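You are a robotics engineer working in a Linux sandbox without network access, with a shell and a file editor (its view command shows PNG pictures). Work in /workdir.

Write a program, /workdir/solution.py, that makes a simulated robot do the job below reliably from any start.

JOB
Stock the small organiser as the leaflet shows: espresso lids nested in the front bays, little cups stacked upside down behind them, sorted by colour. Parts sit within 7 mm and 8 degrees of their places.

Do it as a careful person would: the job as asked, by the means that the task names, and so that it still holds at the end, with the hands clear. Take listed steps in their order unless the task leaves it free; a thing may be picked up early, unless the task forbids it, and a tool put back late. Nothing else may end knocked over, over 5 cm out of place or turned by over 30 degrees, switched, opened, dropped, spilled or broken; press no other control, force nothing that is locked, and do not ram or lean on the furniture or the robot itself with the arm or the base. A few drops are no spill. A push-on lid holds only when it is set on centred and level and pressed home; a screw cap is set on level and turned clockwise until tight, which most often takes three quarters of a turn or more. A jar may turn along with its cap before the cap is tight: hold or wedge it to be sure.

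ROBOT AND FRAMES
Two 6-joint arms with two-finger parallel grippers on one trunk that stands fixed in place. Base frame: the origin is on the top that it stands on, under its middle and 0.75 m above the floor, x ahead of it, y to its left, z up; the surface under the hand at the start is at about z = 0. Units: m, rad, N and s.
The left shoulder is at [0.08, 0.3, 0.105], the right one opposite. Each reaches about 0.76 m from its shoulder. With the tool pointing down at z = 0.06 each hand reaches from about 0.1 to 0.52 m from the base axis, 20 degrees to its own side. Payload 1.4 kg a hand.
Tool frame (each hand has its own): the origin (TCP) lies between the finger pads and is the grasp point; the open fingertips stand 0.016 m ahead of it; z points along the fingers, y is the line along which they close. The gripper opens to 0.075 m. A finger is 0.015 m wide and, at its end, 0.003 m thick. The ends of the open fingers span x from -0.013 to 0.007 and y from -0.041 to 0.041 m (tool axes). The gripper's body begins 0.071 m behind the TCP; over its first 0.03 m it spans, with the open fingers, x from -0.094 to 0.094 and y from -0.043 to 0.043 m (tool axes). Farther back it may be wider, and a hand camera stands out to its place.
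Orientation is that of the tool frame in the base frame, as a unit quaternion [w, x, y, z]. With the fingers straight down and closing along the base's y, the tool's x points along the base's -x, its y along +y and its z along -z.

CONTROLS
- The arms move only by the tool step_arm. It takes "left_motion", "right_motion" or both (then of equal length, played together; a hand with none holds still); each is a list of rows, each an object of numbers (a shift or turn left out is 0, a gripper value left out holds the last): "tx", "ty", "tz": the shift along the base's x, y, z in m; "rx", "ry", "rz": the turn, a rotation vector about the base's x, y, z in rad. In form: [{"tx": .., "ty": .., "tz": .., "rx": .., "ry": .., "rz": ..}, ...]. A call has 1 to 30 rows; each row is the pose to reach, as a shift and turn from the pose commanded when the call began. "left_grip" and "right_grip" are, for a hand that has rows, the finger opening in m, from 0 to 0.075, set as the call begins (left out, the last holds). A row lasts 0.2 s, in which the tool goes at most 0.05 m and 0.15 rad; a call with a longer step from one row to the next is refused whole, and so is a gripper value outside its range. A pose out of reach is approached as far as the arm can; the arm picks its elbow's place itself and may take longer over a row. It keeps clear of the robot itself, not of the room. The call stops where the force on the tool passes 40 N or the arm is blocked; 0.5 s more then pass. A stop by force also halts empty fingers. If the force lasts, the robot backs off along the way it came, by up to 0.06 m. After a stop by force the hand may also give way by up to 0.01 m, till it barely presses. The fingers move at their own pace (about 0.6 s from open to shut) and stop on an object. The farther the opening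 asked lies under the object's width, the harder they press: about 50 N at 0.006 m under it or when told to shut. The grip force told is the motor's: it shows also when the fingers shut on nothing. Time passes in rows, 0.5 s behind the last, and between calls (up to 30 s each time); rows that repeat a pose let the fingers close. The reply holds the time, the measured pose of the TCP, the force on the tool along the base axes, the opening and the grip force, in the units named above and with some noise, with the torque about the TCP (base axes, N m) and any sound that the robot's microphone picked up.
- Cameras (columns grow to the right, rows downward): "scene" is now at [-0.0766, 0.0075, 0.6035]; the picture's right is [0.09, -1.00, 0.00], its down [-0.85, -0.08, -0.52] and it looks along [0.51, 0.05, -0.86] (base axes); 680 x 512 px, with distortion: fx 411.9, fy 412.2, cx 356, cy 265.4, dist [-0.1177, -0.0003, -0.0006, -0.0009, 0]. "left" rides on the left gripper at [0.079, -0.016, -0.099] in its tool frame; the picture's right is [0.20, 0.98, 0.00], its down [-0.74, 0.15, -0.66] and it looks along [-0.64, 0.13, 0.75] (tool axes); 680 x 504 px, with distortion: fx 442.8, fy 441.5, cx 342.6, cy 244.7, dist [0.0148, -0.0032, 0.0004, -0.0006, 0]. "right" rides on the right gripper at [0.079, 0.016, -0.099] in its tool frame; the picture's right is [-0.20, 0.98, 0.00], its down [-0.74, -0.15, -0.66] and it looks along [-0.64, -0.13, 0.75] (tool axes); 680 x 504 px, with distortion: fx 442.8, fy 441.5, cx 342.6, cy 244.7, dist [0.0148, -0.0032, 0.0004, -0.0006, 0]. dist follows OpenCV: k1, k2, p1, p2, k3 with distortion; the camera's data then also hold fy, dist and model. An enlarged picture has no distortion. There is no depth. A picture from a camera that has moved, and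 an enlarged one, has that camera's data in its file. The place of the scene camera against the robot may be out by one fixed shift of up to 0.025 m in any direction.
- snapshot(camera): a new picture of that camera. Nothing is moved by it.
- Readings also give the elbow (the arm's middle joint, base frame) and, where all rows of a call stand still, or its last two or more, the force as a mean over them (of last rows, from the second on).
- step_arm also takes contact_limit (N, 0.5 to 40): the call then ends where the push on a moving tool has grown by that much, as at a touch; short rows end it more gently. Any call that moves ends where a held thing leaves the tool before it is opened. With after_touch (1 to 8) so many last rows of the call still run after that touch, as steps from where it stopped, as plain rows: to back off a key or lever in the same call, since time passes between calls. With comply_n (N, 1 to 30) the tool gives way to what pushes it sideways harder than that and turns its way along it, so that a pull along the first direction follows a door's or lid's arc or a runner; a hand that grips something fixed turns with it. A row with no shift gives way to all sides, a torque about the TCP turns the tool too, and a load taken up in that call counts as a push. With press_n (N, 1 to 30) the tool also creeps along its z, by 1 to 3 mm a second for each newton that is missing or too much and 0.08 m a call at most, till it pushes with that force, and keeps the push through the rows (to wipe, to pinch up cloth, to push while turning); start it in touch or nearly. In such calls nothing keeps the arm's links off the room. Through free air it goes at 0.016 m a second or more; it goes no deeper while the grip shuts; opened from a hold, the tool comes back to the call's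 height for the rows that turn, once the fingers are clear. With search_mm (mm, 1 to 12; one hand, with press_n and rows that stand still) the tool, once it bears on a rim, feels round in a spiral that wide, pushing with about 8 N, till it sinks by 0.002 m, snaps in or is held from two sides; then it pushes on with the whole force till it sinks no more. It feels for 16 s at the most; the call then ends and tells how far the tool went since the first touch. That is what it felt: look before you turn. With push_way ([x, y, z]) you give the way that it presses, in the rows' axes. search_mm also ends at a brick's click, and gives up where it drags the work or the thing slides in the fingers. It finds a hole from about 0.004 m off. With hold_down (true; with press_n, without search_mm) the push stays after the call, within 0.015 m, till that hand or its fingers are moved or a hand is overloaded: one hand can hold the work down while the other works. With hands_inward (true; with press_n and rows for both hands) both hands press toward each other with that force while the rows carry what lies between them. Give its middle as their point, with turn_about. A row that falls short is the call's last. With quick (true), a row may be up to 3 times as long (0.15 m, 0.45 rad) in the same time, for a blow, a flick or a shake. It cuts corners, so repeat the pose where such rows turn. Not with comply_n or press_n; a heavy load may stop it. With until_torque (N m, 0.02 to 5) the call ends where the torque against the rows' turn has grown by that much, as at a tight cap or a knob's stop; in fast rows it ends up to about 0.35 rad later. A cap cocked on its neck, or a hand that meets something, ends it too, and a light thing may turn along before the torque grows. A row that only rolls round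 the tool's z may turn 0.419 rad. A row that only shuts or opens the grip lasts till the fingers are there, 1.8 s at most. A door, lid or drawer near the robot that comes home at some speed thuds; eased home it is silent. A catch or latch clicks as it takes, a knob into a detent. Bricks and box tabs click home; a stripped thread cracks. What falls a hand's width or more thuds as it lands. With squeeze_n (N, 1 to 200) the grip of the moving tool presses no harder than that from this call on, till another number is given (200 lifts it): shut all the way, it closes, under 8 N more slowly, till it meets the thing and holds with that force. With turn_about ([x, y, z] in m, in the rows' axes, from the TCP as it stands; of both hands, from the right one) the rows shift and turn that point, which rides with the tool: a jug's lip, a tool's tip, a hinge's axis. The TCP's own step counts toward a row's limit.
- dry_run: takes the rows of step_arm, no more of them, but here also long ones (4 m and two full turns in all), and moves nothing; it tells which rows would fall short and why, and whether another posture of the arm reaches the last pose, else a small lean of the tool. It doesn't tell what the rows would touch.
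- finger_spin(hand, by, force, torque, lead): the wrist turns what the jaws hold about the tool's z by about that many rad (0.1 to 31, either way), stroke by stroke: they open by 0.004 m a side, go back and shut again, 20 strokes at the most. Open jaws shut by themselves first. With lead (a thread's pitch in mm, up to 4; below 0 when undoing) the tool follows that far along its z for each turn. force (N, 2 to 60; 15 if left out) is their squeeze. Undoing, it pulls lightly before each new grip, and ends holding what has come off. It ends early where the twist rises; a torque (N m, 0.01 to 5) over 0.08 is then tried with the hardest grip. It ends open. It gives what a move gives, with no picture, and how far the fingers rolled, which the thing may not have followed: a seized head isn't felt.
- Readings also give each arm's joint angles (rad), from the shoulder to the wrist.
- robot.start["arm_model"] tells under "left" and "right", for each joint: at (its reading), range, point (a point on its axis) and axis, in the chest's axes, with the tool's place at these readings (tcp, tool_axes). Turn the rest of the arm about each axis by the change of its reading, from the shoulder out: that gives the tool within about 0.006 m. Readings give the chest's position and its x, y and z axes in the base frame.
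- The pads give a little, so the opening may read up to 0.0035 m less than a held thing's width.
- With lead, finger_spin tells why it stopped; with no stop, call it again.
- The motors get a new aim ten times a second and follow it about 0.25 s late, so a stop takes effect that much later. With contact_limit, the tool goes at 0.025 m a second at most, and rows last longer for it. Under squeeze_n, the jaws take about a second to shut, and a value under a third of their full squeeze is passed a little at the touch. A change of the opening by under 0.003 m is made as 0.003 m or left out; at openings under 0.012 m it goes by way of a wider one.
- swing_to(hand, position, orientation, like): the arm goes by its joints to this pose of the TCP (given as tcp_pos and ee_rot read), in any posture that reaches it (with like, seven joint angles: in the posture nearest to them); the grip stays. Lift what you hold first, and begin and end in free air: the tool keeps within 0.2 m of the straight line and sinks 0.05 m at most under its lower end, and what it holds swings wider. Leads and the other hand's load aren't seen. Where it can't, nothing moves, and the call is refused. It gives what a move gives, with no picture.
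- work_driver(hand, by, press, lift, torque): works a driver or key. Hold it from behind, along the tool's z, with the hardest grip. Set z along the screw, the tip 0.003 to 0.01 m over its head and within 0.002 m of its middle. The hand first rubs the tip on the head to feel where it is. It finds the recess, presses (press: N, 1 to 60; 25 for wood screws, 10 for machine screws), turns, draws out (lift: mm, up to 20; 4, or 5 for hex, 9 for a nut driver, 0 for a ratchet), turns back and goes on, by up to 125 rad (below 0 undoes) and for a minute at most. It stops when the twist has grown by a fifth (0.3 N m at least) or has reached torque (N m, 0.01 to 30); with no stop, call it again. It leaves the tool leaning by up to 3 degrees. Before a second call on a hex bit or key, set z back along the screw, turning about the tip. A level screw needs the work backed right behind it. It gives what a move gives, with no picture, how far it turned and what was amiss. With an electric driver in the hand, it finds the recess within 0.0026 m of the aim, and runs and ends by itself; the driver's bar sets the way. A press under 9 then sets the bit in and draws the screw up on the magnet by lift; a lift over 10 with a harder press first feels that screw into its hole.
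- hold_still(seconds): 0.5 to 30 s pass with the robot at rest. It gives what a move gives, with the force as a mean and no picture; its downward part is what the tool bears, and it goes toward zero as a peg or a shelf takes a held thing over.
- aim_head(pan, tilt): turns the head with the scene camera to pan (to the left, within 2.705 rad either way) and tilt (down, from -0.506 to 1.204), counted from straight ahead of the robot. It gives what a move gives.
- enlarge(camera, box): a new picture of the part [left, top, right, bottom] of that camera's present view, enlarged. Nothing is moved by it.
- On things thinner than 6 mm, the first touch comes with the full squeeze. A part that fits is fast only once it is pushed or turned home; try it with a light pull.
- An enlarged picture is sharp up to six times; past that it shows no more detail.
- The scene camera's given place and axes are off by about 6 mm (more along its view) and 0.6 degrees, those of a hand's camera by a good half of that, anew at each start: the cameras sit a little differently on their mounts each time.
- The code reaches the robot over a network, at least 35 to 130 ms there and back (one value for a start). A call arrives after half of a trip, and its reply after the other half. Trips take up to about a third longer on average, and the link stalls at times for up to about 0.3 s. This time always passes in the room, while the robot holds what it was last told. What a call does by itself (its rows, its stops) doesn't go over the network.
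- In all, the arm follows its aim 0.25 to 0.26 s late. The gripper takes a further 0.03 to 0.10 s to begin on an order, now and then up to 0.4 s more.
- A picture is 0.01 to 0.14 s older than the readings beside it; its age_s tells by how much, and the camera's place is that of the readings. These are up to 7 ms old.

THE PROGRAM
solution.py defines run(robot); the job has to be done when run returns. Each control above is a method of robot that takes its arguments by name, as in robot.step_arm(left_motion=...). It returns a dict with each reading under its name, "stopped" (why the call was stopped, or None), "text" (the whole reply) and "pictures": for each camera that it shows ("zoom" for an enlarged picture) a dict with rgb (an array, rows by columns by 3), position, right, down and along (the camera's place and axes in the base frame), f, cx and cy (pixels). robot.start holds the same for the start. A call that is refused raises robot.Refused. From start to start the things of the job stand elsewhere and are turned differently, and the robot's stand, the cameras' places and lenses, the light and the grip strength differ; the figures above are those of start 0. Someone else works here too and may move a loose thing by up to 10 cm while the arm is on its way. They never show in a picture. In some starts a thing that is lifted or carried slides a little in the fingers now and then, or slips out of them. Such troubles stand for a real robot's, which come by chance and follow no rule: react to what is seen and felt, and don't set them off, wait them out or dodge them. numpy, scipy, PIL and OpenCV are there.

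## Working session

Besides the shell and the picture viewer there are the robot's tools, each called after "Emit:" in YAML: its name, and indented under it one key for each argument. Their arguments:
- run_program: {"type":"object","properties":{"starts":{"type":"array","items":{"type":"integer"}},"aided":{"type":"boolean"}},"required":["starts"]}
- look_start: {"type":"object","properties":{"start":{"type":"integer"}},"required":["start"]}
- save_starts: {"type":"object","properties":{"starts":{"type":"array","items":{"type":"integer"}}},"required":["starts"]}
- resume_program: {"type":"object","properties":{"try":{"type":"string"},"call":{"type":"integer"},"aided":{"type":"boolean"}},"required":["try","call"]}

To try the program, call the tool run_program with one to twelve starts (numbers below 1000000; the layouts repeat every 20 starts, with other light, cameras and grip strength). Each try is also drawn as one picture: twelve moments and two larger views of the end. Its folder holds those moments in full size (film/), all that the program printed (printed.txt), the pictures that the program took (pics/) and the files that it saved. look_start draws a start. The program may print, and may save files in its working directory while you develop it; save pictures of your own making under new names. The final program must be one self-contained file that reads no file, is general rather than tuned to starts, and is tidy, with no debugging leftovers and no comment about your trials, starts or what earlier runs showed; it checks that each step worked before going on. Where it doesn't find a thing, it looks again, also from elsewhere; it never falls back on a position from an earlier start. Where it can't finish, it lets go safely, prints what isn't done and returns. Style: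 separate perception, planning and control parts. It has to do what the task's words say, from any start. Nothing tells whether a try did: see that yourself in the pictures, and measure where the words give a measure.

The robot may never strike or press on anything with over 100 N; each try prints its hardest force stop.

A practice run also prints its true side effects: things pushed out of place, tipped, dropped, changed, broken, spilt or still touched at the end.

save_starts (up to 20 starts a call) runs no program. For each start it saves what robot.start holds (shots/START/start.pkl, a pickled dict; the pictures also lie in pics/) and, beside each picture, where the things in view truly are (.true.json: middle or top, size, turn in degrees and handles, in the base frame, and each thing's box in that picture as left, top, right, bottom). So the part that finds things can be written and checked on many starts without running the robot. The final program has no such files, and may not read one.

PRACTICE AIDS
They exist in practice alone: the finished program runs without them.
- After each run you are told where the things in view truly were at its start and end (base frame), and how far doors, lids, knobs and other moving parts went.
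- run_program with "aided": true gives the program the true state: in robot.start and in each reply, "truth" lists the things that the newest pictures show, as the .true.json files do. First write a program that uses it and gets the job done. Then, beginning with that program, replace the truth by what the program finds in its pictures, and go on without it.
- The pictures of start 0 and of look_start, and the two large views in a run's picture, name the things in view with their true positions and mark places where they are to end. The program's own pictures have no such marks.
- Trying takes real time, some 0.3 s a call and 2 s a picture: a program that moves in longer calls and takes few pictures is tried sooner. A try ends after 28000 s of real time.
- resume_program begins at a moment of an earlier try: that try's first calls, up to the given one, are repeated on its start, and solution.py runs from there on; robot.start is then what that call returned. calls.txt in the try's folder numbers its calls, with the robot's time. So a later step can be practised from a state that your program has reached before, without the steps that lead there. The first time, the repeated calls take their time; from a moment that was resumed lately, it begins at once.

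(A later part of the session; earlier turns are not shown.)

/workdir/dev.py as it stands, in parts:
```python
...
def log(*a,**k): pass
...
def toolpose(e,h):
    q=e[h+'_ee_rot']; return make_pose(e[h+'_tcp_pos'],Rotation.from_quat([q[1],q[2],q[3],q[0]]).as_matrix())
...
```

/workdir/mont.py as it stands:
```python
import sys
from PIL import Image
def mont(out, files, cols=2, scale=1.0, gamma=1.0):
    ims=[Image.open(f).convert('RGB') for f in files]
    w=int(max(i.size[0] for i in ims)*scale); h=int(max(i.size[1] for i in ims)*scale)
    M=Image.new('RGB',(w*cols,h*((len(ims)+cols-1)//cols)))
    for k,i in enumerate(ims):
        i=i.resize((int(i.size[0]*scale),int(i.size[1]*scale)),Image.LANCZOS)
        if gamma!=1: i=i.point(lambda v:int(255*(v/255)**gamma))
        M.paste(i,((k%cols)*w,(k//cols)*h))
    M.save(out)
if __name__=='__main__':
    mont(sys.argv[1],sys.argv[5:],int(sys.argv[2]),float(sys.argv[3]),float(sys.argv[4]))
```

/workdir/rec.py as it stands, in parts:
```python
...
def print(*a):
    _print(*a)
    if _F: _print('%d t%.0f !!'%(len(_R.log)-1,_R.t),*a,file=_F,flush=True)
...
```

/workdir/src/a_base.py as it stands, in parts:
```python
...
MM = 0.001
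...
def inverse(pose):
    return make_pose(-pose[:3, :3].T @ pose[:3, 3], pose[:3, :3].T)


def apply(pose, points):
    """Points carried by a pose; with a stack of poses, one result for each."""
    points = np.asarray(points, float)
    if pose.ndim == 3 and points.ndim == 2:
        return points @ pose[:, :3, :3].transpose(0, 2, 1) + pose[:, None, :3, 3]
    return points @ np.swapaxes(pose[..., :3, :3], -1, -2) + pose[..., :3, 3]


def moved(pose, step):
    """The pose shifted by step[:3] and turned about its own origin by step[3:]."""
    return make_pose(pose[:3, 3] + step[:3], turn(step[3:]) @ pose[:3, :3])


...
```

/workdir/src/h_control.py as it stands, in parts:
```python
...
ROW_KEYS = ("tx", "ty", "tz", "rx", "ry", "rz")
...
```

```bash
cd /workdir; grep -E "MOVE|held |held\?|SEAT|open|grip|down" runs/010_start9/dev.txt | grep -v "!!" | grep -B3 -A0 -E "held|SEAT|open" | cut -c1-130 | head -120; python3 mont.py v/a.png 3 0.8 0.7 runs/010_start9/pics/{340_left,345_left,352_left,355_scene,186_left,192_left}.png
```

```text
41 t81 down [ 1.5 -0.3 -7.7 -0.  -0.3 -0.2] gap 74.5/0.0 Fz 0.8
42 t82 down [ 0.7 -1.  -1.1 -0.1 -0.1 -0.1] gap 74.5/0.0 Fz -1.0
43 t83 grip [ 0.4 -0.9 -1.3 -0.3 -0.   0.1] gap 47.0/2.0 Fz 0.4
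45 t84 held s0.62 v0.83 [ 0.9  0.6  1.3  0.4 -0.7 -1.5] gap 46.7/1.0 Fz -1.2 mark -1
47 t88 held s0.63 v0.83 [-1.   1.1 -0.6 -0.6  0.6  5.6] gap 46.7/1.4 Fz 0.4 mark 3
50 t91 held s0.62 v0.83 [-0.2 -0.1  0.2  0.2  0.2 -1.3] gap 46.7/1.4 Fz 0.0 mark -4
51 t92 down [ -0.5  -1.4 -22.9  -0.3   0.3   0.4] gap 46.7/1.2 Fz 1.0
52 t94 down [ 0.2  0.3 -7.4  0.1 -0.2 -0.1] gap 46.7/0.7 Fz 1.3
53 t95 down [-1.4 -0.2  0.3  0.1  0.1  0.1] gap 46.7/2.0 Fz 0.3
54 t96 open [ 0.2 -1.2  1.9  0.2 -0.1 -0.1] gap 74.7/0.1 Fz -0.3
57 t98 SEAT s0.91 v1.00 [-0.9 -0.3 -0.3 -0.2  0.  -2. ] mark -2
--
94 t178 down [-1.9  2.3 -4.3  0.2  0.5  0.2] gap 74.5/0.0 Fz 3.9
95 t179 down+ [-2.3  2.9 -4.3  0.5  1.1  0.2] gap 74.5/0.1 Fz 4.3
96 t180 grip [-0.8  0.7  0.8  0.   0.1  0. ] gap 46.7/1.6 Fz 0.7
98 t181 held s0.65 v0.85 [2.9 3.5 1.3 2.8 1.9 5.9] gap 46.7/2.2 Fz -0.9 mark 8
101 t188 held s0.68 v0.84 [-0.8 -1.3 -0.5 -1.4  1.1 -3. ] gap 46.7/1.4 Fz 0.9 mark -3
102 t189 down [ 1.  -1.3 -8.   0.  -0.1  0.7] gap 46.7/1.9 Fz 1.5
103 t191 down [ 0.6  0.2 -0.7  0.1  0.1 -0.2] gap 46.7/1.7 Fz -0.5
104 t192 open [ 0.3  0.2 -0.5  0.1  0.  -0.3] gap 74.7/0.0 Fz 0.1
--
159 t299 down [ 0.6  0.2 -2.  -0.5 -0.1  0.2] gap 75.0/0.0 Fz -0.2
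160 t300 down [ 0.4 -0.7  2.1 -0.6 -0.3  0. ] gap 75.0/0.2 Fz -0.3
161 t301 grip [-0.9 -0.9  1.8 -0.6 -0.3 -0.1] gap 46.0/4.8 Fz -0.9
164 t303 held s0.72 v0.80 [ 3.5  1.3  0.5  1.  -0.4  1.4] gap 45.5/3.1 Fz -0.9 mark 3
185 t326 MOVE white cup at (0.144, -0.149) left lean 24 yaw -15 -> -90 [130.   0.] cost 3.2
188 t343 held s0.73 v0.80 [-0.9  0.2  0.7 -0.7  0.9 -0.3] gap 45.5/3.7 Fz 1.3 mark 3
189 t344 down [ 1.7  1.4 -7.8  0.4 -0.   0.4] gap 45.5/2.9 Fz 1.3
190 t346 down [ 1.1 -0.3  1.  -0.6 -0.1  0.1] gap 45.5/3.2 Fz 0.5
191 t346 open [ 1.1 -0.3  0.8 -0.6 -0.1  0.2] gap 74.5/0.2 Fz -0.1
--
259 t466 down [ 0.6  2.1 -9.6  0.1  0.   0.4] gap 74.5/0.0 Fz 1.3
260 t467 down [ 0.3 -0.6 -0.3  0.1 -0.   0.2] gap 74.5/0.1 Fz 1.1
261 t468 grip [ 0.4 -0.6 -0.3  0.1  0.   0.3] gap 46.7/1.7 Fz -0.2
263 t469 held s0.68 v0.83 [-0.1  2.3  2.4  0.7  1.   0.7] gap 46.7/1.5 Fz 0.0 mark 7
265 t474 held s0.55 v0.80 [-1.1  0.4  0.5 -0.7 -0.6 -2.9] gap 46.7/0.9 Fz -2.2 mark 0
269 t477 held s0.60 v0.80 [-0.2 -0.2 -0.  -0.1  0.1  0.5] gap 46.7/1.5 Fz -0.1 mark 3
--
271 t480 down [-0.1  1.2 -9.1  0.1  0.4  0.3] gap 47.3/4.1 Fz 1.1
272 t481 down [-1.5  0.9 -5.5  0.5  0.5  0.1] gap 47.8/6.8 Fz 0.9
273 t482 down+ [-0.7  0.8 -3.3  0.6  0.8  0.2] gap 48.0/9.3 Fz 1.4
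274 t483 open [ 1.2 -1.1  3.8 -0.4 -0.4  0.1] gap 75.0/0.0 Fz 0.0
277 t485 SEAT s0.80 v1.00 [ 0.8  0.9  4.5  3.3  1.4 -2. ] mark -2
--
313 t556 down [ 0.5  0.5 -2.2  0.2 -0.  -0.3] gap 75.0/0.1 Fz -0.9
314 t557 down+ [-0.1  0.4 -1.4  0.1  0.   0.2] gap 75.0/0.1 Fz 0.8
315 t558 grip [-0.6 -0.4  0.9  0.  -0.3 -0.1] gap 46.0/4.3 Fz 0.8
318 t560 held s0.74 v0.80 [ 0.6  0.   1.5  0.   0.7 -1. ] gap 45.7/2.8 Fz -0.3 mark 0
341 t582 MOVE brown cup at (0.449, 0.073) left lean 31 yaw -29 -> -50 BAY cost 2.5
344 t595 held? s0.18 v0.74 gap 45.2/0.0 Fz 1.3
--
409 t682 down [-1.8  0.5 -8.7 -0.   0.6  0.3] gap 75.0/0.0 Fz 0.7
410 t683 down [-0.7  0.6 -1.1 -0.1  0.3 -0.1] gap 75.0/0.0 Fz 0.1
411 t684 grip [-1.1  0.2 -0.  -0.   0.2 -0. ] gap 46.0/5.5 Fz 1.1
414 t686 held s0.83 v0.80 [ 1.1  1.   1.9  1.8 -0.6 -0.5] gap 45.7/2.9 Fz -0.6 mark -2
435 t708 MOVE brown cup at (0.475, -0.349) right lean 24 yaw -31 -> 55 BAY cost 2.5
437 t717 held s0.73 v0.80 [ 0.3  0.7 -0.5  1.  -0.4  0.8] gap 45.7/2.9 Fz 1.3 mark -2
442 t721 held s0.73 v0.80 [-0.   0.1  0.1  0.2  0.1 -0.1] gap 45.7/3.9 Fz 0.7 mark -2
443 t722 down [  0.4   0.6 -21.9   0.   -0.    0.2] gap 45.7/3.5 Fz 0.3
444 t723 down [ 1.1 -0.4 -9.  -0.3  0.4  0.1] gap 45.7/3.0 Fz 0.9
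445 t724 down [-0.  -0.1  0.8  0.2 -0.4 -0.2] gap 45.7/2.8 Fz -0.2
446 t725 open [-0.1 -0.5  1.9  0.1 -0.3 -0.1] gap 74.7/0.0 Fz 0.1
449 t728 SEAT s0.82 v1.00 [-3.  -3.  -0.1 -1.7  1.7 -2. ] mark -2
```

View /workdir/v/a.png

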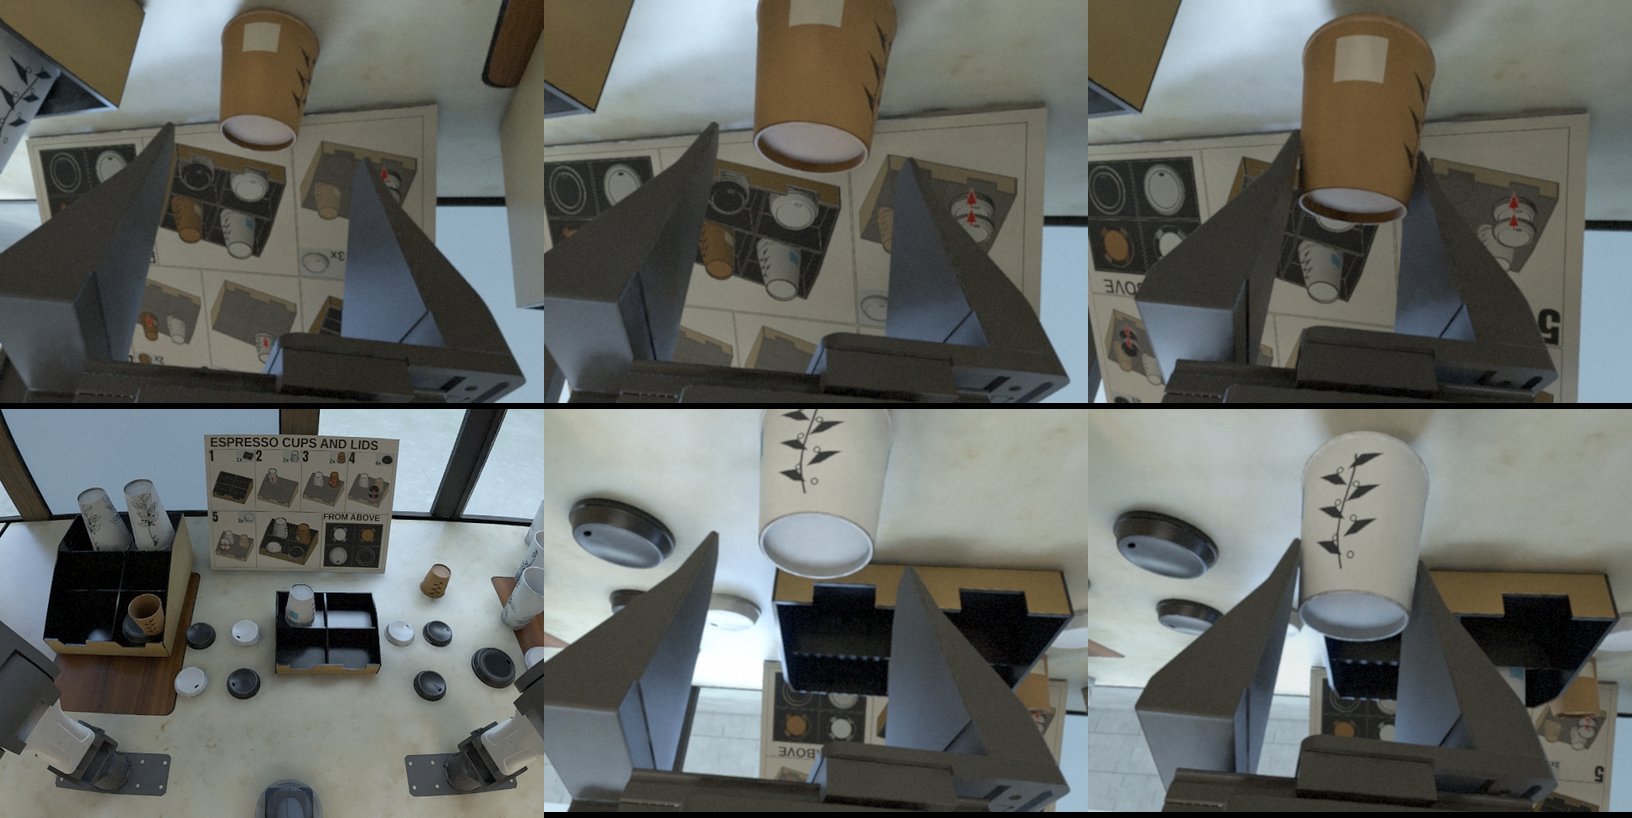

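```bash
cd /workdir; cat > t9.py <<'E'
from dev import *
rec=pickle.load(open('runs/010_start9/log.pkl','rb'))
P=toolpose(rec[317][2],'left')
for row in rec[319][1]['left_motion'][:12]:
    Q=moved(P,np.array([row[k] for k in ROW_KEYS])); 
    rim=apply(Q,inverse(P)[:3,:3]@np.array([0,0,-0.045]))
    print(Q[:3,3]/MM,'rim',rim/MM,'wall h %.0f'%(np.interp(rim[0]-0.293,(0,0.18),(58,135))))
print(rec[319][2]['text'][-400:])
E
python3 t9.py; cat runs/010_start9/calls.txt | sed -n 316,322p | cut -c1-250; ls runs/010_start9/film
```

```text
[457.63  96.53  94.94] rim [457.55  96.58  49.94] wall h 128
[446.96 123.92  99.66] rim [445.47 124.67  54.69] wall h 123
[434.12 150.56 104.29] rim [431.22 151.88  59.4 ] wall h 117
[419.15 176.04 109.03] rim [414.77 177.79  64.28] wall h 110
[402.   200.09 113.9 ] rim [396.09 202.13  69.34] wall h 102
[383.05 222.72 118.89] rim [375.56 224.91  74.57] wall h 93
[362.03 243.4  124.03] rim [352.91 245.58  80.02] wall h 84
[339.45 262.34 129.3 ] rim [328.68 264.36  85.66] wall h 73
[315.15 278.95 134.74] rim [302.71 280.64  91.52] wall h 62
[289.58 293.47 140.32] rim [275.47 294.66  97.6 ] wall h 58
[262.62 305.15 146.07] rim [246.91 305.63 103.9 ] wall h 58
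[252.32 325.72 147.65] rim [236.19 324.46 105.66] wall h 58
 0.4, -0.4]
right_ft_torque: [-0.02, -0.03, 0.0]
right_finger_gap: 0.075
right_grip_force: 0.1
right_joint angles: [-1.117, -0.311, 0.0, 1.963, 1.368, 1.578, 0.11]
right_elbow: [0.0328, -0.2452, 0.356]
left joints allow a turn about the tool's z of: [2.269, -2.269]
chest position: [-0.0, -0.0001, 0.1051]
chest axes: [[1.0, 0.0, 0.0], [0.0, 1.0, 0.0], [0.0, 0.0, 1.0]]
head pan, tilt: [0.002, 0.949]
316 558.4 s step_arm
317 559.5 s step_arm
318 559.6 s snapshot
319 565.0 s step_arm
320 565.1 s snapshot
321 568.5 s enlarge
322 568.7 s enlarge
00_0s.png
01_131s.png
02_374s.png
03_565s.png
04_668s.png
05_739s.png
06_767s.png
07_796s.png
08_827s.png
09_844s.png
10_861s.png
11_877s.png
```

```bash
cd /workdir; ls; wc -l src/*.py rec.py dev.py; cat src/a_base.py src/b_shapes.py
```

```text
dev.py
dump.py
e.py
explib.py
fingerposes.pkl
geo1.py
geo2.py
geo3.py
geo4.py
kin.py
mont.py
pics
rec.py
runs
shots
solution.py
src
start0
t1.py
t2.py
t3.py
t4.py
t5.py
t6.py
t7.py
t8.py
t9.py
v
   86 src/a_base.py
  186 src/b_shapes.py
  172 src/c_edges.py
  108 src/d_parts.py
  224 src/e_survey.py
  115 src/f_arm_model.py
  263 src/g_planner.py
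  150 src/h_control.py
  228 src/i_job.py
   50 rec.py
   71 dev.py
 1653 total
"""Stocks the small organiser with espresso cups and lids as its leaflet shows.

Perception fits the outlines of known shapes to the edges in the pictures.
Planning chooses the hand, the grasp and the way for each part.
Control moves the arms, and the job at the end of the file ties the three together.
"""
import itertools
from dataclasses import dataclass

import cv2
import numpy as np
from scipy import ndimage
from scipy.spatial.transform import Rotation

MM = 0.001
DEG = np.pi / 180
UP = np.array([0.0, 0.0, 1.0])
HANDS = ("left", "right")


# =============================================================================
# Poses (4 x 4 matrices)
# =============================================================================

def make_pose(position=(0, 0, 0), rotation=None):
    pose = np.eye(4)
    pose[:3, 3] = position
    if rotation is not None:
        pose[:3, :3] = rotation
    return pose


def turn(vector):
    return cv2.Rodrigues(np.asarray(vector, float))[0]


def turn_vector(rotation):
    return Rotation.from_matrix(rotation).as_rotvec()


def upright(position, yaw=0.0):
    return make_pose(position, turn(yaw * UP))


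def inverse(pose):
    return make_pose(-pose[:3, :3].T @ pose[:3, 3], pose[:3, :3].T)


def apply(pose, points):
    """Points carried by a pose; with a stack of poses, one result for each."""
    points = np.asarray(points, float)
    if pose.ndim == 3 and points.ndim == 2:
        return points @ pose[:, :3, :3].transpose(0, 2, 1) + pose[:, None, :3, 3]
    return points @ np.swapaxes(pose[..., :3, :3], -1, -2) + pose[..., :3, 3]


def moved(pose, step):
    """The pose shifted by step[:3] and turned about its own origin by step[3:]."""
    return make_pose(pose[:3, 3] + step[:3], turn(step[3:]) @ pose[:3, :3])


def shifted(pose, shift):
    return make_pose(pose[:3, 3] + shift, pose[:3, :3])


def difference(goal, pose):
    """The step that moves pose to goal."""
    return np.r_[goal[:3, 3] - pose[:3, 3], turn_vector(goal[:3, :3] @ pose[:3, :3].T)]


def yaw_of(pose):
    return np.arctan2(pose[1, 0] - pose[0, 1], pose[0, 0] + pose[1, 1])


def angle_between(a, b):
    return np.arctan2(np.linalg.norm(np.cross(a, b)), np.dot(a, b))


def wrap(angle, period=2 * np.pi):
    return (angle + period / 2) % period - period / 2


def ring(radius, height, angles):
    return np.c_[radius * np.cos(angles), radius * np.sin(angles), np.full(len(angles), height)]


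# =============================================================================
# Shapes of the things (each has its origin in the middle of its foot)
# =============================================================================

def sample_lines(lines, pitch):
    """Evenly spaced points on straight lines, with the lines' directions."""
    points, tangents = [], []
    for a, b in lines:
        a, b = np.asarray(a, float), np.asarray(b, float)
        length = np.linalg.norm(b - a)
        count = max(int(length / pitch), 1)
        points.append(a + np.outer((np.arange(count) + 0.5) / count, b - a))
        tangents.append(np.tile((b - a) / length, (count, 1)))
    return np.vstack(points), np.vstack(tangents)


@dataclass(frozen=True)
class RoundShape:
    """A thing like a cut cone that stands on a short, slightly wider rim."""
    name: str
    radius: float        # of the rim
    rim_height: float
    cone_radius: float   # of the cone where it leaves the rim
    top_radius: float
    height: float
    face_radius: float   # of the crease that runs round the top face
    pitch: float         # from one to the next in a stack
    period: float        # the turn after which it looks the same again

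    def outline(self, eye):
        """The edges to be seen from eye: points and their directions."""
        facing, distance = np.arctan2(eye[1], eye[0]), np.hypot(eye[0], eye[1]) + 1e-9
        slope = (self.cone_radius - self.top_radius) / (self.height - self.rim_height)
        flank = np.arccos(np.clip((self.top_radius - slope * (eye[2] - self.height)) / distance, -1, 1))
        skirt = np.arccos(np.clip(self.radius / distance, -1, 1))
        angles = wrap(np.linspace(0, 2 * np.pi, 96, endpoint=False) + 0.01)
        side = np.abs(angles)
        arcs = [(self.radius, 0.0, angles[side < skirt]),
                (self.radius, self.rim_height, angles[(side > skirt) & (side < flank)]),
                (self.top_radius, self.height, angles[side > flank]),
                (self.face_radius, self.height, angles[side < flank][::2])]
        points = [ring(r, z, facing + a) for r, z, a in arcs]
        tangents = [ring(1, 0, facing + a + np.pi / 2) for _, _, a in arcs]
        if flank < 0.9 * np.pi:
            ends = np.array([facing - flank, facing + flank])
            lines = zip(ring(self.cone_radius, self.rim_height, ends), ring(self.top_radius, self.height, ends))
            flanks = sample_lines(lines, 2.5 * MM)
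            points.append(flanks[0])
            tangents.append(flanks[1])
        return np.vstack(points), np.vstack(tangents)

    def hull(self):
        angles = np.linspace(0, 2 * np.pi, 24, endpoint=False)
        return np.vstack([ring(self.radius, 0, angles), ring(self.radius, self.rim_height, angles),
                          ring(self.top_radius, self.height, angles)])


@dataclass(frozen=True)
class SqueezedShape:
    """A round shape that a grip has put out of shape by the matrix warp."""
    whole: RoundShape
    warp: np.ndarray

    def outline(self, eye):
        points, tangents = self.whole.outline(np.linalg.solve(self.warp, eye))
        return points @ self.warp.T, tangents @ self.warp.T


@dataclass(frozen=True)
class CrownShape:
    """What shows of a round shape that stands in a bay."""
    whole: RoundShape

    def outline(self, eye):
        points, tangents = self.whole.outline(eye)
        upper = points[:, 2] > 0.5 * self.whole.height
        return points[upper], tangents[upper]


@dataclass(frozen=True)
class OrganiserShape:
    """The organiser: x runs from its low front to its high back, y to the left."""
    half_depth: float = 78.3 * MM
    half_width: float = 100.5 * MM
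    foot: float = 2.5 * MM
    front_height: float = 35.1 * MM
    height: float = 66.1 * MM
    knee: float = 19.7 * MM
    notch_height: float = 18.9 * MM
    notch_from: float = 28.1 * MM
    notch_to: float = 71.8 * MM
    wall: float = 3.0 * MM
    cross_height: float = 48.0 * MM    # of the wall between the front and the back bays
    middle_drop: float = 3.0 * MM      # of the wall between the left and the right bays, below the sides

    def outline(self, eye):
        a, b, low, high = self.half_depth, self.half_width, self.front_height, self.height
        inner = b - self.wall
        lines = [((x, -inner, high), (x, inner, high)) for x in (a, a - self.wall)]
        front = [(0, low), (self.notch_from, low), (self.notch_from, self.notch_height),
                 (self.notch_to, self.notch_height), (self.notch_to, low), (inner, low)]
        for s in (-1, 1):
            edges = [[(-a, s * y, z) for y, z in front]]
            edges += [[(-a, s * y, low), (self.knee, s * y, high), (a, s * y, high)] for y in (b, inner)]
            half = s * self.wall / 2
            edges += [[(x, half, z - self.middle_drop) for x, z in ((-a, low), (self.knee, high), (a, high))],
                      [(half, y, self.cross_height) for y in (-inner, inner)]]
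            for edge in edges:
                lines += zip(edge, edge[1:])
            if s * eye[1] > b + 0.02:
                lines.append(((-a, s * b, self.foot), (a, s * b, self.foot)))
            if s * eye[1] > b or eye[0] > a:
                lines.append(((a, s * b, self.foot), (a, s * b, high)))
            if eye[0] < -a:
                lines += [((-a, s * y, self.foot), (-a, s * y, low)) for y in (b, inner)]
        if eye[0] < -a - 0.02:
            lines.append(((-a, -b, self.foot), (-a, b, self.foot)))
        return sample_lines(lines, 3 * MM)

    def hull(self):
        a, b = self.half_depth, self.half_width
        side = [(-a, 0), (a, 0), (a, self.height), (self.knee, self.height), (-a, self.front_height)]
        return np.array([(x, y, z) for x, z in side for y in (-b, b)])


@dataclass(frozen=True)
class FingersShape:
    """The two fingers in the tool frame, at an opening of gap."""
    gap: float

    # One finger's outline as its hand camera sees it (mm; y counts outward from the pad).
    EDGES = (((6.2, 2.5, 13.5), (6.4, 7.0, -13.0)), ((6.4, 7.0, -13.0), (6.7, 12.3, -26.2)),
             ((-6.0, 0, 15.1), (-23.0, 0, -5.0)), ((-23.0, 0, -5.0), (-34.7, 0, -30.0)),
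             ((5.0, 0, 15.3), (-6.0, 0, 15.1)), ((5.0, 0, 15.3), (5.0, 1.2, 15.3)))
    # Two convex pieces that hold the finger.
    PIECES = (((7, 0, 16), (7, 2.6, 16), (-6, 0, 16), (-6, 2.6, 16), (7, 7, -13), (7, 0, -13), (-23, 0, -5),
               (-27, 0, -13), (-20, 7, -13)),
              ((7, 7, -13), (7, 0, -13), (-27, 0, -13), (-20, 7, -13), (8, 0, -60), (8, 25, -60),
               (-48, 0, -60), (-48, 25, -60), (-35, 0, -30)))

    def _both(self, points):
        points = np.array(points) * MM + (0, self.gap / 2, 0)
        return [points, points * (1, -1, 1)]

    def outline(self, eye):
        return sample_lines(np.vstack(self._both(self.EDGES)), 2 * MM)

    def hulls(self):
        rail = np.array(list(itertools.product((22, -50), (-75, 75), (-68, -90)))) * MM
        return [hull for piece in self.PIECES for hull in self._both(piece)] + [rail]


LID = RoundShape("lid", 32.5 * MM, 4.0 * MM, 31.3 * MM, 27.2 * MM, 14.8 * MM, 26.0 * MM, 5.5 * MM, 2 * np.pi)
CUP = RoundShape("cup", 30.9 * MM, 2.2 * MM, 30.4 * MM, 22.5 * MM, 62.0 * MM, 22.1 * MM, 12.0 * MM, np.pi)
ORGANISER = OrganiserShape()


# The marks by which a part's turn is told: the lid's sip hole, and the cup's print
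# (degrees round the axis and mm above the rim; it repeats after half a turn).
SIP_HOLE_AT = 19.8 * MM
CUP_PATCH = (127, 8, 165, 24)
CUP_SPRIG = (((78, 49), (99, 42), (82, 44)), ((47, 36), (70, 43), (64, 37)), ((73, 36), (98, 28), (80, 29)),
             ((47, 22), (69, 29), (63, 23)), ((72, 22), (97, 14), (79, 15)), ((47, 8), (70, 16), (64, 9)),
             ((73, 55), (77, 45), (77, 39), (66, 10), (77, 39), (77, 45)))


@dataclass(frozen=True)
class Bay:
    """One step of the leaflet: so many parts of one shape and colour, stacked at a place in the organiser."""
    shape: RoundShape
    colour: str
    count: int
    floor: tuple    # its middle

    def seat(self, level):
        return make_pose(self.floor + level * self.shape.pitch * UP)

    def __str__(self):
        return f"{self.colour} {self.shape.name}s"


BAY_HALF_SIZE = np.array([36.8, 48.0]) * MM
LEAFLET = (Bay(CUP, "white", 2, (38.3 * MM, 49.5 * MM, 28 * MM)), Bay(CUP, "brown", 2, (38.3 * MM, -49.5 * MM, 28 * MM)),
           Bay(LID, "black", 4, (-38.3 * MM, -49.5 * MM, 6 * MM)), Bay(LID, "white", 3, (-38.3 * MM, 49.5 * MM, 6 * MM)))
```

```bash
cd /workdir; cat src/c_edges.py src/d_parts.py
```

```text
# =============================================================================
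# Perception: pictures, and outlines fitted to their edges
# =============================================================================

class View:
    """A picture with its lens and the pose of its camera."""

    def __init__(self, picture, pose=None):
        self.rgb = np.asarray(picture["rgb"], np.float32)
        self.height, self.width = self.rgb.shape[:2]
        self.focal = np.array([picture["f"], picture.get("fy", picture["f"])])
        self.centre = np.array([picture["cx"], picture["cy"]])
        self.bend = picture["dist"][0] if "dist" in picture else 0.0
        if pose is None:
            axes = np.c_[picture["right"], picture["down"], picture["along"]]
            pose = make_pose(picture["position"], Rotation.from_matrix(axes).as_matrix())
        self.pose = pose
        self.smooth = cv2.GaussianBlur(self.rgb, (0, 0), 1.0)
        self.open = np.zeros((self.height, self.width), np.uint8)
        self.open[3:-3, 3:-3] = 1
        self._edge_maps = {}

    @property
    def eye(self):
        return self.pose[:3, 3]

    def project(self, points):
        local = (np.asarray(points) - self.eye) @ self.pose[:3, :3]
        flat = local[..., :2] / np.maximum(local[..., 2:], 0.005)
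        square = np.minimum((flat ** 2).sum(-1, keepdims=True), 2.0)
        return flat * (1 + self.bend * square) * self.focal + self.centre

    def pixel_size(self, point):
        """Metres to a pixel at this point."""
        return max((point - self.eye) @ self.pose[:3, 2], 0.03) / self.focal[0]

    def cover(self, points, margin=4):
        """Marks the pixels behind the convex hull of these points as hidden."""
        hull = cv2.convexHull(np.clip(self.project(points), -5000, 5000).astype(np.int32))
        cv2.fillConvexPoly(self.open, hull, 0)
        cv2.polylines(self.open, [hull], True, 0, 2 * margin)

    def shows(self, pixels):
        u = np.clip(np.rint(pixels[..., 0]), 0, self.width - 1).astype(int)
        v = np.clip(np.rint(pixels[..., 1]), 0, self.height - 1).astype(int)
        return self.open[v, u] > 0

    def read(self, pixels, image=None):
        """Interpolates the image at a grid (rows x columns x 2) of pixels."""
        image = self.smooth if image is None else image
        return cv2.remap(image, pixels.astype(np.float32), None, cv2.INTER_LINEAR,
                         borderMode=cv2.BORDER_REPLICATE)

    def edge_map(self, blur):
        """Edge strength and doubled edge angle as a vector in each pixel, widened by blur."""
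        if blur not in self._edge_maps:
            gx = cv2.Sobel(self.smooth, cv2.CV_32F, 1, 0, scale=1 / 8)
            gy = cv2.Sobel(self.smooth, cv2.CV_32F, 0, 1, scale=1 / 8)
            xx, yy, xy = (gx * gx).mean(2), (gy * gy).mean(2), (gx * gy).mean(2)
            field = np.dstack([xx - yy, 2 * xy]) / (xx + yy + 3.0 ** 2)[..., None]
            self._edge_maps[blur] = cv2.GaussianBlur(field * self.open[..., None], (0, 0), blur)
        return self._edge_maps[blur]


def outline_in(view, shape, pose):
    """The shape's outline as this view would show it: points, their pixels and pixel normals."""
    points, tangents = shape.outline(apply(inverse(pose), view.eye))
    points, tangents = apply(pose, points), tangents @ pose[:3, :3].T
    pixels = view.project(points)
    along = view.project(points + 1e-4 * tangents) - pixels
    along /= np.linalg.norm(along, axis=1, keepdims=True) + 1e-12
    return points, pixels, np.c_[along[:, 1], -along[:, 0]]


def edges_across(view, pixels, normals, reach):
    """The edges met along each normal within reach pixels: their offsets and strengths (0 to 1)."""
    steps = np.arange(-reach - 2, reach + 3)
    tangents = np.c_[-normals[:, 1], normals[:, 0]]
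    line = pixels[:, None] + steps[None, :, None] * normals[:, None]
    sides = [view.read(line + s * tangents[:, None]) for s in (-3, -1, 1, 3)]
    profile = sum(sides) / 4
    slope = np.sqrt(((profile[:, 2:] - profile[:, :-2]) ** 2).mean(2)) / 2
    lengthwise = np.sqrt(((sides[3] - sides[0]) ** 2).mean(2))[:, 2:-2] / 6
    before, middle, after = slope[:, :-2], slope[:, 1:-1], slope[:, 2:]
    peak = (middle > before) & (middle >= after) & view.shows(line[:, 2:-2])
    offsets = steps[2:-2] + np.where(peak, 0.5 * (before - after) / np.minimum(
        before - 2 * middle + after, -1e-6), 0)
    strength = middle ** 2 / (middle ** 2 + 2.0 ** 2 + 4 * lengthwise ** 2)
    return offsets, strength * peak


@dataclass
class Fit:
    pose: np.ndarray
    support: float      # how well edges back the part of the outline that is in view, 0 to 1
    seen: float         # the share of the outline that is in view
    spread: np.ndarray  # covariance of the pose

    @property
    def merit(self):
        return self.support * self.seen ** 0.5


def belief(shift, tilt, yaw=None, height=None):
    """The covariance of a pose, from its standard deviations."""
    yaw = tilt if yaw is None else yaw
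    height = shift if height is None else height
    return np.diag(np.array([shift, shift, height, tilt, tilt, yaw]) ** 2)


def fit_outline(view, shape, pose, spread, start=None, widths=(5, 3, 2, 1.3, 1.0, 0.8)):
    """Draws the outline onto the nearest edges, from a prior pose with the given covariance."""
    prior, pose = pose, pose if start is None else start
    stiffness = np.linalg.inv(spread)
    for width in widths:
        points, pixels, normals = outline_in(view, shape, pose)
        shown = view.shows(pixels)
        if shown.sum() < 12:
            return Fit(prior, 0.0, 0.0, spread)
        points, pixels, normals = points[shown], pixels[shown], normals[shown]
        offsets, strength = edges_across(view, pixels, normals, int(3 * width) + 1)
        push = np.stack([((view.project(points + 1e-4 * axis) - pixels) * normals).sum(1) / 1e-4
                         for axis in np.eye(3)], 1)
        jacobian = np.c_[push, np.cross(points - pose[:3, 3], push)]
        step, to_prior = np.zeros(6), difference(prior, pose)
        for _ in range(5):
            nearness = strength * np.exp(-0.5 * ((offsets - (jacobian @ step)[:, None]) / width) ** 2)
            total = nearness.sum(1) + 1e-9
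            weight = total / (total + 0.2) / (2 * width) ** 2
            aim = (nearness * offsets).sum(1) / total
            information = jacobian.T @ (jacobian * weight[:, None]) + stiffness
            step = np.linalg.solve(information, jacobian.T @ (weight * aim) + stiffness @ to_prior)
        pose = moved(pose, step)
    nearness = strength * np.exp(-0.5 * ((offsets - (jacobian @ step)[:, None]) / 1.2) ** 2)
    return Fit(pose, float(nearness.max(1).mean()), float(shown.mean()), np.linalg.inv(information))


def score_shifts(view, shape, pose, shifts, blur, count=90):
    """How well the picture's edges follow the outline at each of many shifts of the pose."""
    points, _, normals = outline_in(view, shape, pose)
    chosen = np.linspace(0, len(points) - 1, min(count, len(points))).astype(int)
    points, normals = points[chosen], normals[chosen]
    doubled = np.c_[normals[:, 0] ** 2 - normals[:, 1] ** 2, 2 * normals[:, 0] * normals[:, 1]]
    pixels = view.project(points[None] + shifts[:, None])
    agreement = (view.read(pixels, view.edge_map(blur)) * doubled).sum(2)
    shown = view.shows(pixels)
    return (agreement * shown).sum(1) / np.sqrt(len(points) * np.maximum(shown.sum(1), 1))


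def search_outline(view, shape, pose, spread, reach, depth=0.0, yaws=(0.0,), tries=4):
    """The best fit within reach across the line of sight and within depth along it."""
    sight = pose[:3, 3] - view.eye
    sight /= np.linalg.norm(sight)
    across = np.cross(sight, view.pose[:3, 0])
    across /= np.linalg.norm(across)
    pitch = max(4 * view.pixel_size(pose[:3, 3]), reach / 20)
    flat = pitch * np.arange(-int(reach / pitch), int(reach / pitch) + 1)
    deep = np.linspace(-depth, depth, 2 * int(np.ceil(depth / 0.008)) + 1)
    grid = np.stack(np.meshgrid(flat, flat, deep, indexing="ij"), -1)
    shifts = grid @ np.array([across, np.cross(sight, across), sight])
    starts = []
    for yaw in yaws:
        turned = pose @ upright((0, 0, 0), yaw)
        scores = score_shifts(view, shape, turned, shifts.reshape(-1, 3), 3).reshape(grid.shape[:3])
        peaks = scores >= ndimage.maximum_filter(scores, (3, 3, 1))
        starts += [(s, turned, shift) for s, shift in zip(scores[peaks], shifts[peaks])]
    starts.sort(key=lambda start: -start[0])
    fits = [fit_outline(view, shape, pose, spread, shifted(turned, shift))
            for _, turned, shift in starts[:tries]]
    return max(fits, key=lambda fit: fit.merit)


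# =============================================================================
# Perception: colours and marks of the parts
# =============================================================================

def colours_at(view, pose, points, normals=None):
    """The colours at a grid of points of a thing, and where the view really shows them."""
    points = apply(pose, points)
    pixels = view.project(points)
    shown = view.shows(pixels)
    if normals is not None:
        sight = view.eye - points
        facing = (sight * (normals @ pose[:3, :3].T)).sum(-1) / np.linalg.norm(sight, axis=-1)
        shown &= facing > 0.25
    return view.read(pixels, view.rgb), shown


def cone_grid(shape, angles, heights):
    """Points and normals on the slanted wall, a row for each height."""
    radii = np.interp(heights, (shape.rim_height, shape.height), (shape.cone_radius, shape.top_radius))
    slope = (shape.cone_radius - shape.top_radius) / (shape.height - shape.rim_height)
    points = np.array([ring(r, z, angles) for r, z in zip(radii, heights)])
    return points, np.broadcast_to(ring(1, slope, angles) / np.hypot(1, slope), points.shape)


def colour_of(view, shape, pose):
    """'white', 'black' or 'brown', judged against the table round the part."""
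    angles = np.linspace(0, 2 * np.pi, 48, endpoint=False)
    wall = cone_grid(shape, angles, shape.height * np.linspace(0.45, 0.85, 5))
    own, own_shown = colours_at(view, pose, *wall)
    around, around_shown = colours_at(view, pose, np.array([ring(r, 0, angles) for r in (0.042, 0.048, 0.054)]))
    if own_shown.sum() < 10 or around_shown.sum() < 10:
        return None
    own, around = np.median(own[own_shown], 0) + 3, around[around_shown] + 3
    table = np.median(around[around.sum(1) >= np.percentile(around.sum(1), 60)], 0)
    relative = own / table
    if shape is CUP:
        return "brown" if relative[0] > 1.6 * relative[2] else "white" if relative.mean() > 0.28 else None
    return "white" if relative.mean() > 0.36 else "black"


def peak_of(scores, period):
    """The angle of the best of evenly spaced scores, its score, and the best score well away from it."""
    best, count = int(np.argmax(scores)), len(scores)
    apart = np.abs(wrap((np.arange(count) - best) * period / count, period)) > 25 * DEG
    return best * period / count, scores[best], scores[apart].max()


def sip_hole_turn(view, pose):
    """The turn about a lid's axis that brings its sip hole onto its -x axis, or None."""
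    angles = np.arange(360) * DEG
    radii = np.arange(15.0, 24.1, 0.5) * MM
    colours, shown = colours_at(view, pose, np.array([ring(r, LID.height, angles + np.pi) for r in radii]))
    level = np.log(colours.mean(2) + 12)
    sideways = np.abs(wrap(angles))[None] * SIP_HOLE_AT
    scores = []
    for centre in SIP_HOLE_AT + np.array([-0.8, 0, 0.8]) * MM:
        size = np.hypot(sideways / (4.4 * MM), (radii[:, None] - centre) / (2.2 * MM))
        border = (size > 1.2) & (size < 1.9)
        pieces = [size < 0.85, border & (radii[:, None] < centre - 1.5 * MM),
                  border & (wrap(angles)[None] * SIP_HOLE_AT > 4 * MM),
                  border & (wrap(angles)[None] * SIP_HOLE_AT < -4 * MM)]
        hole, *beside = [slide(level, piece) / piece.sum() for piece in pieces]
        hidden = slide(~shown, size < 1.3) > 0.5
        scores.append(np.where(hidden, 0, np.mean(beside, 0) + np.min(beside, 0) - 2 * hole) / 2)
    angle, best, rival = peak_of(np.max(scores, 0), 2 * np.pi)
    return angle if best > 0.12 and best > 1.6 * rival else None


def slide(values, pattern):
    """The sum of values under a pattern, for each circular shift of the pattern along the rows."""
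    spectrum = np.fft.rfft(values.astype(float), axis=1) * np.fft.rfft(pattern.astype(float), axis=1).conj()
    return np.fft.irfft(spectrum.sum(0), values.shape[1])


def print_turn(view, pose, colour):
    """The turn about a cup's axis that brings its print where the leaflet has it, or None."""
    heights = np.arange(4.0, 58.0) * MM
    colours, shown = colours_at(view, pose, *cone_grid(CUP, np.arange(360) * DEG, heights))
    level = np.log(colours + 8)
    patch, sprig = np.zeros((2, len(heights), 360), np.uint8)
    for half in (0, 180):
        cv2.rectangle(patch, (CUP_PATCH[0] + half, CUP_PATCH[1] - 4), (CUP_PATCH[2] + half, CUP_PATCH[3] - 4), 1, -1)
        for leaf in CUP_SPRIG:
            cv2.fillPoly(sprig, [np.array(leaf) + (half, -4)], 1)

    def detail(image):
        weight = shown.astype(float)
        near, far = (ndimage.gaussian_filter(image * weight, s, mode=("nearest", "wrap")) / np.maximum(
            ndimage.gaussian_filter(weight, s, mode=("nearest", "wrap")), 1e-3) for s in ((0.7, 1.2), (5, 8)))
        return (near - far) * weight

    scores, power, energy = 0, 0, 0
    for image, pattern in ((level[..., 2] - level[..., 0], patch * (0.8 if colour == "white" else 0.6)),
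                           (-level.mean(2), sprig * (1.0 if colour == "white" else 0.6))):
        near, far = (ndimage.gaussian_filter(pattern, s, mode=("nearest", "wrap")) for s in ((0.7, 1.2), (5, 8)))
        seen = detail(image)
        scores, power = scores + slide(seen, near - far), power + slide(shown, (near - far) ** 2)
        energy += (seen ** 2).sum()
    angle, best, rival = peak_of((scores / np.sqrt((power + 5) * (energy + 1e-6)))[:180], np.pi)
    return angle if best > 0.15 and best > 2 * rival else None


def mark_turn(view, shape, pose, colour):
    """The turn about the part's axis that makes yaw 0 the leaflet's; None if its mark can't be seen."""
    angle = sip_hole_turn(view, pose) if shape is LID else print_turn(view, pose, colour)
    return None if angle is None else wrap(angle, shape.period)
```

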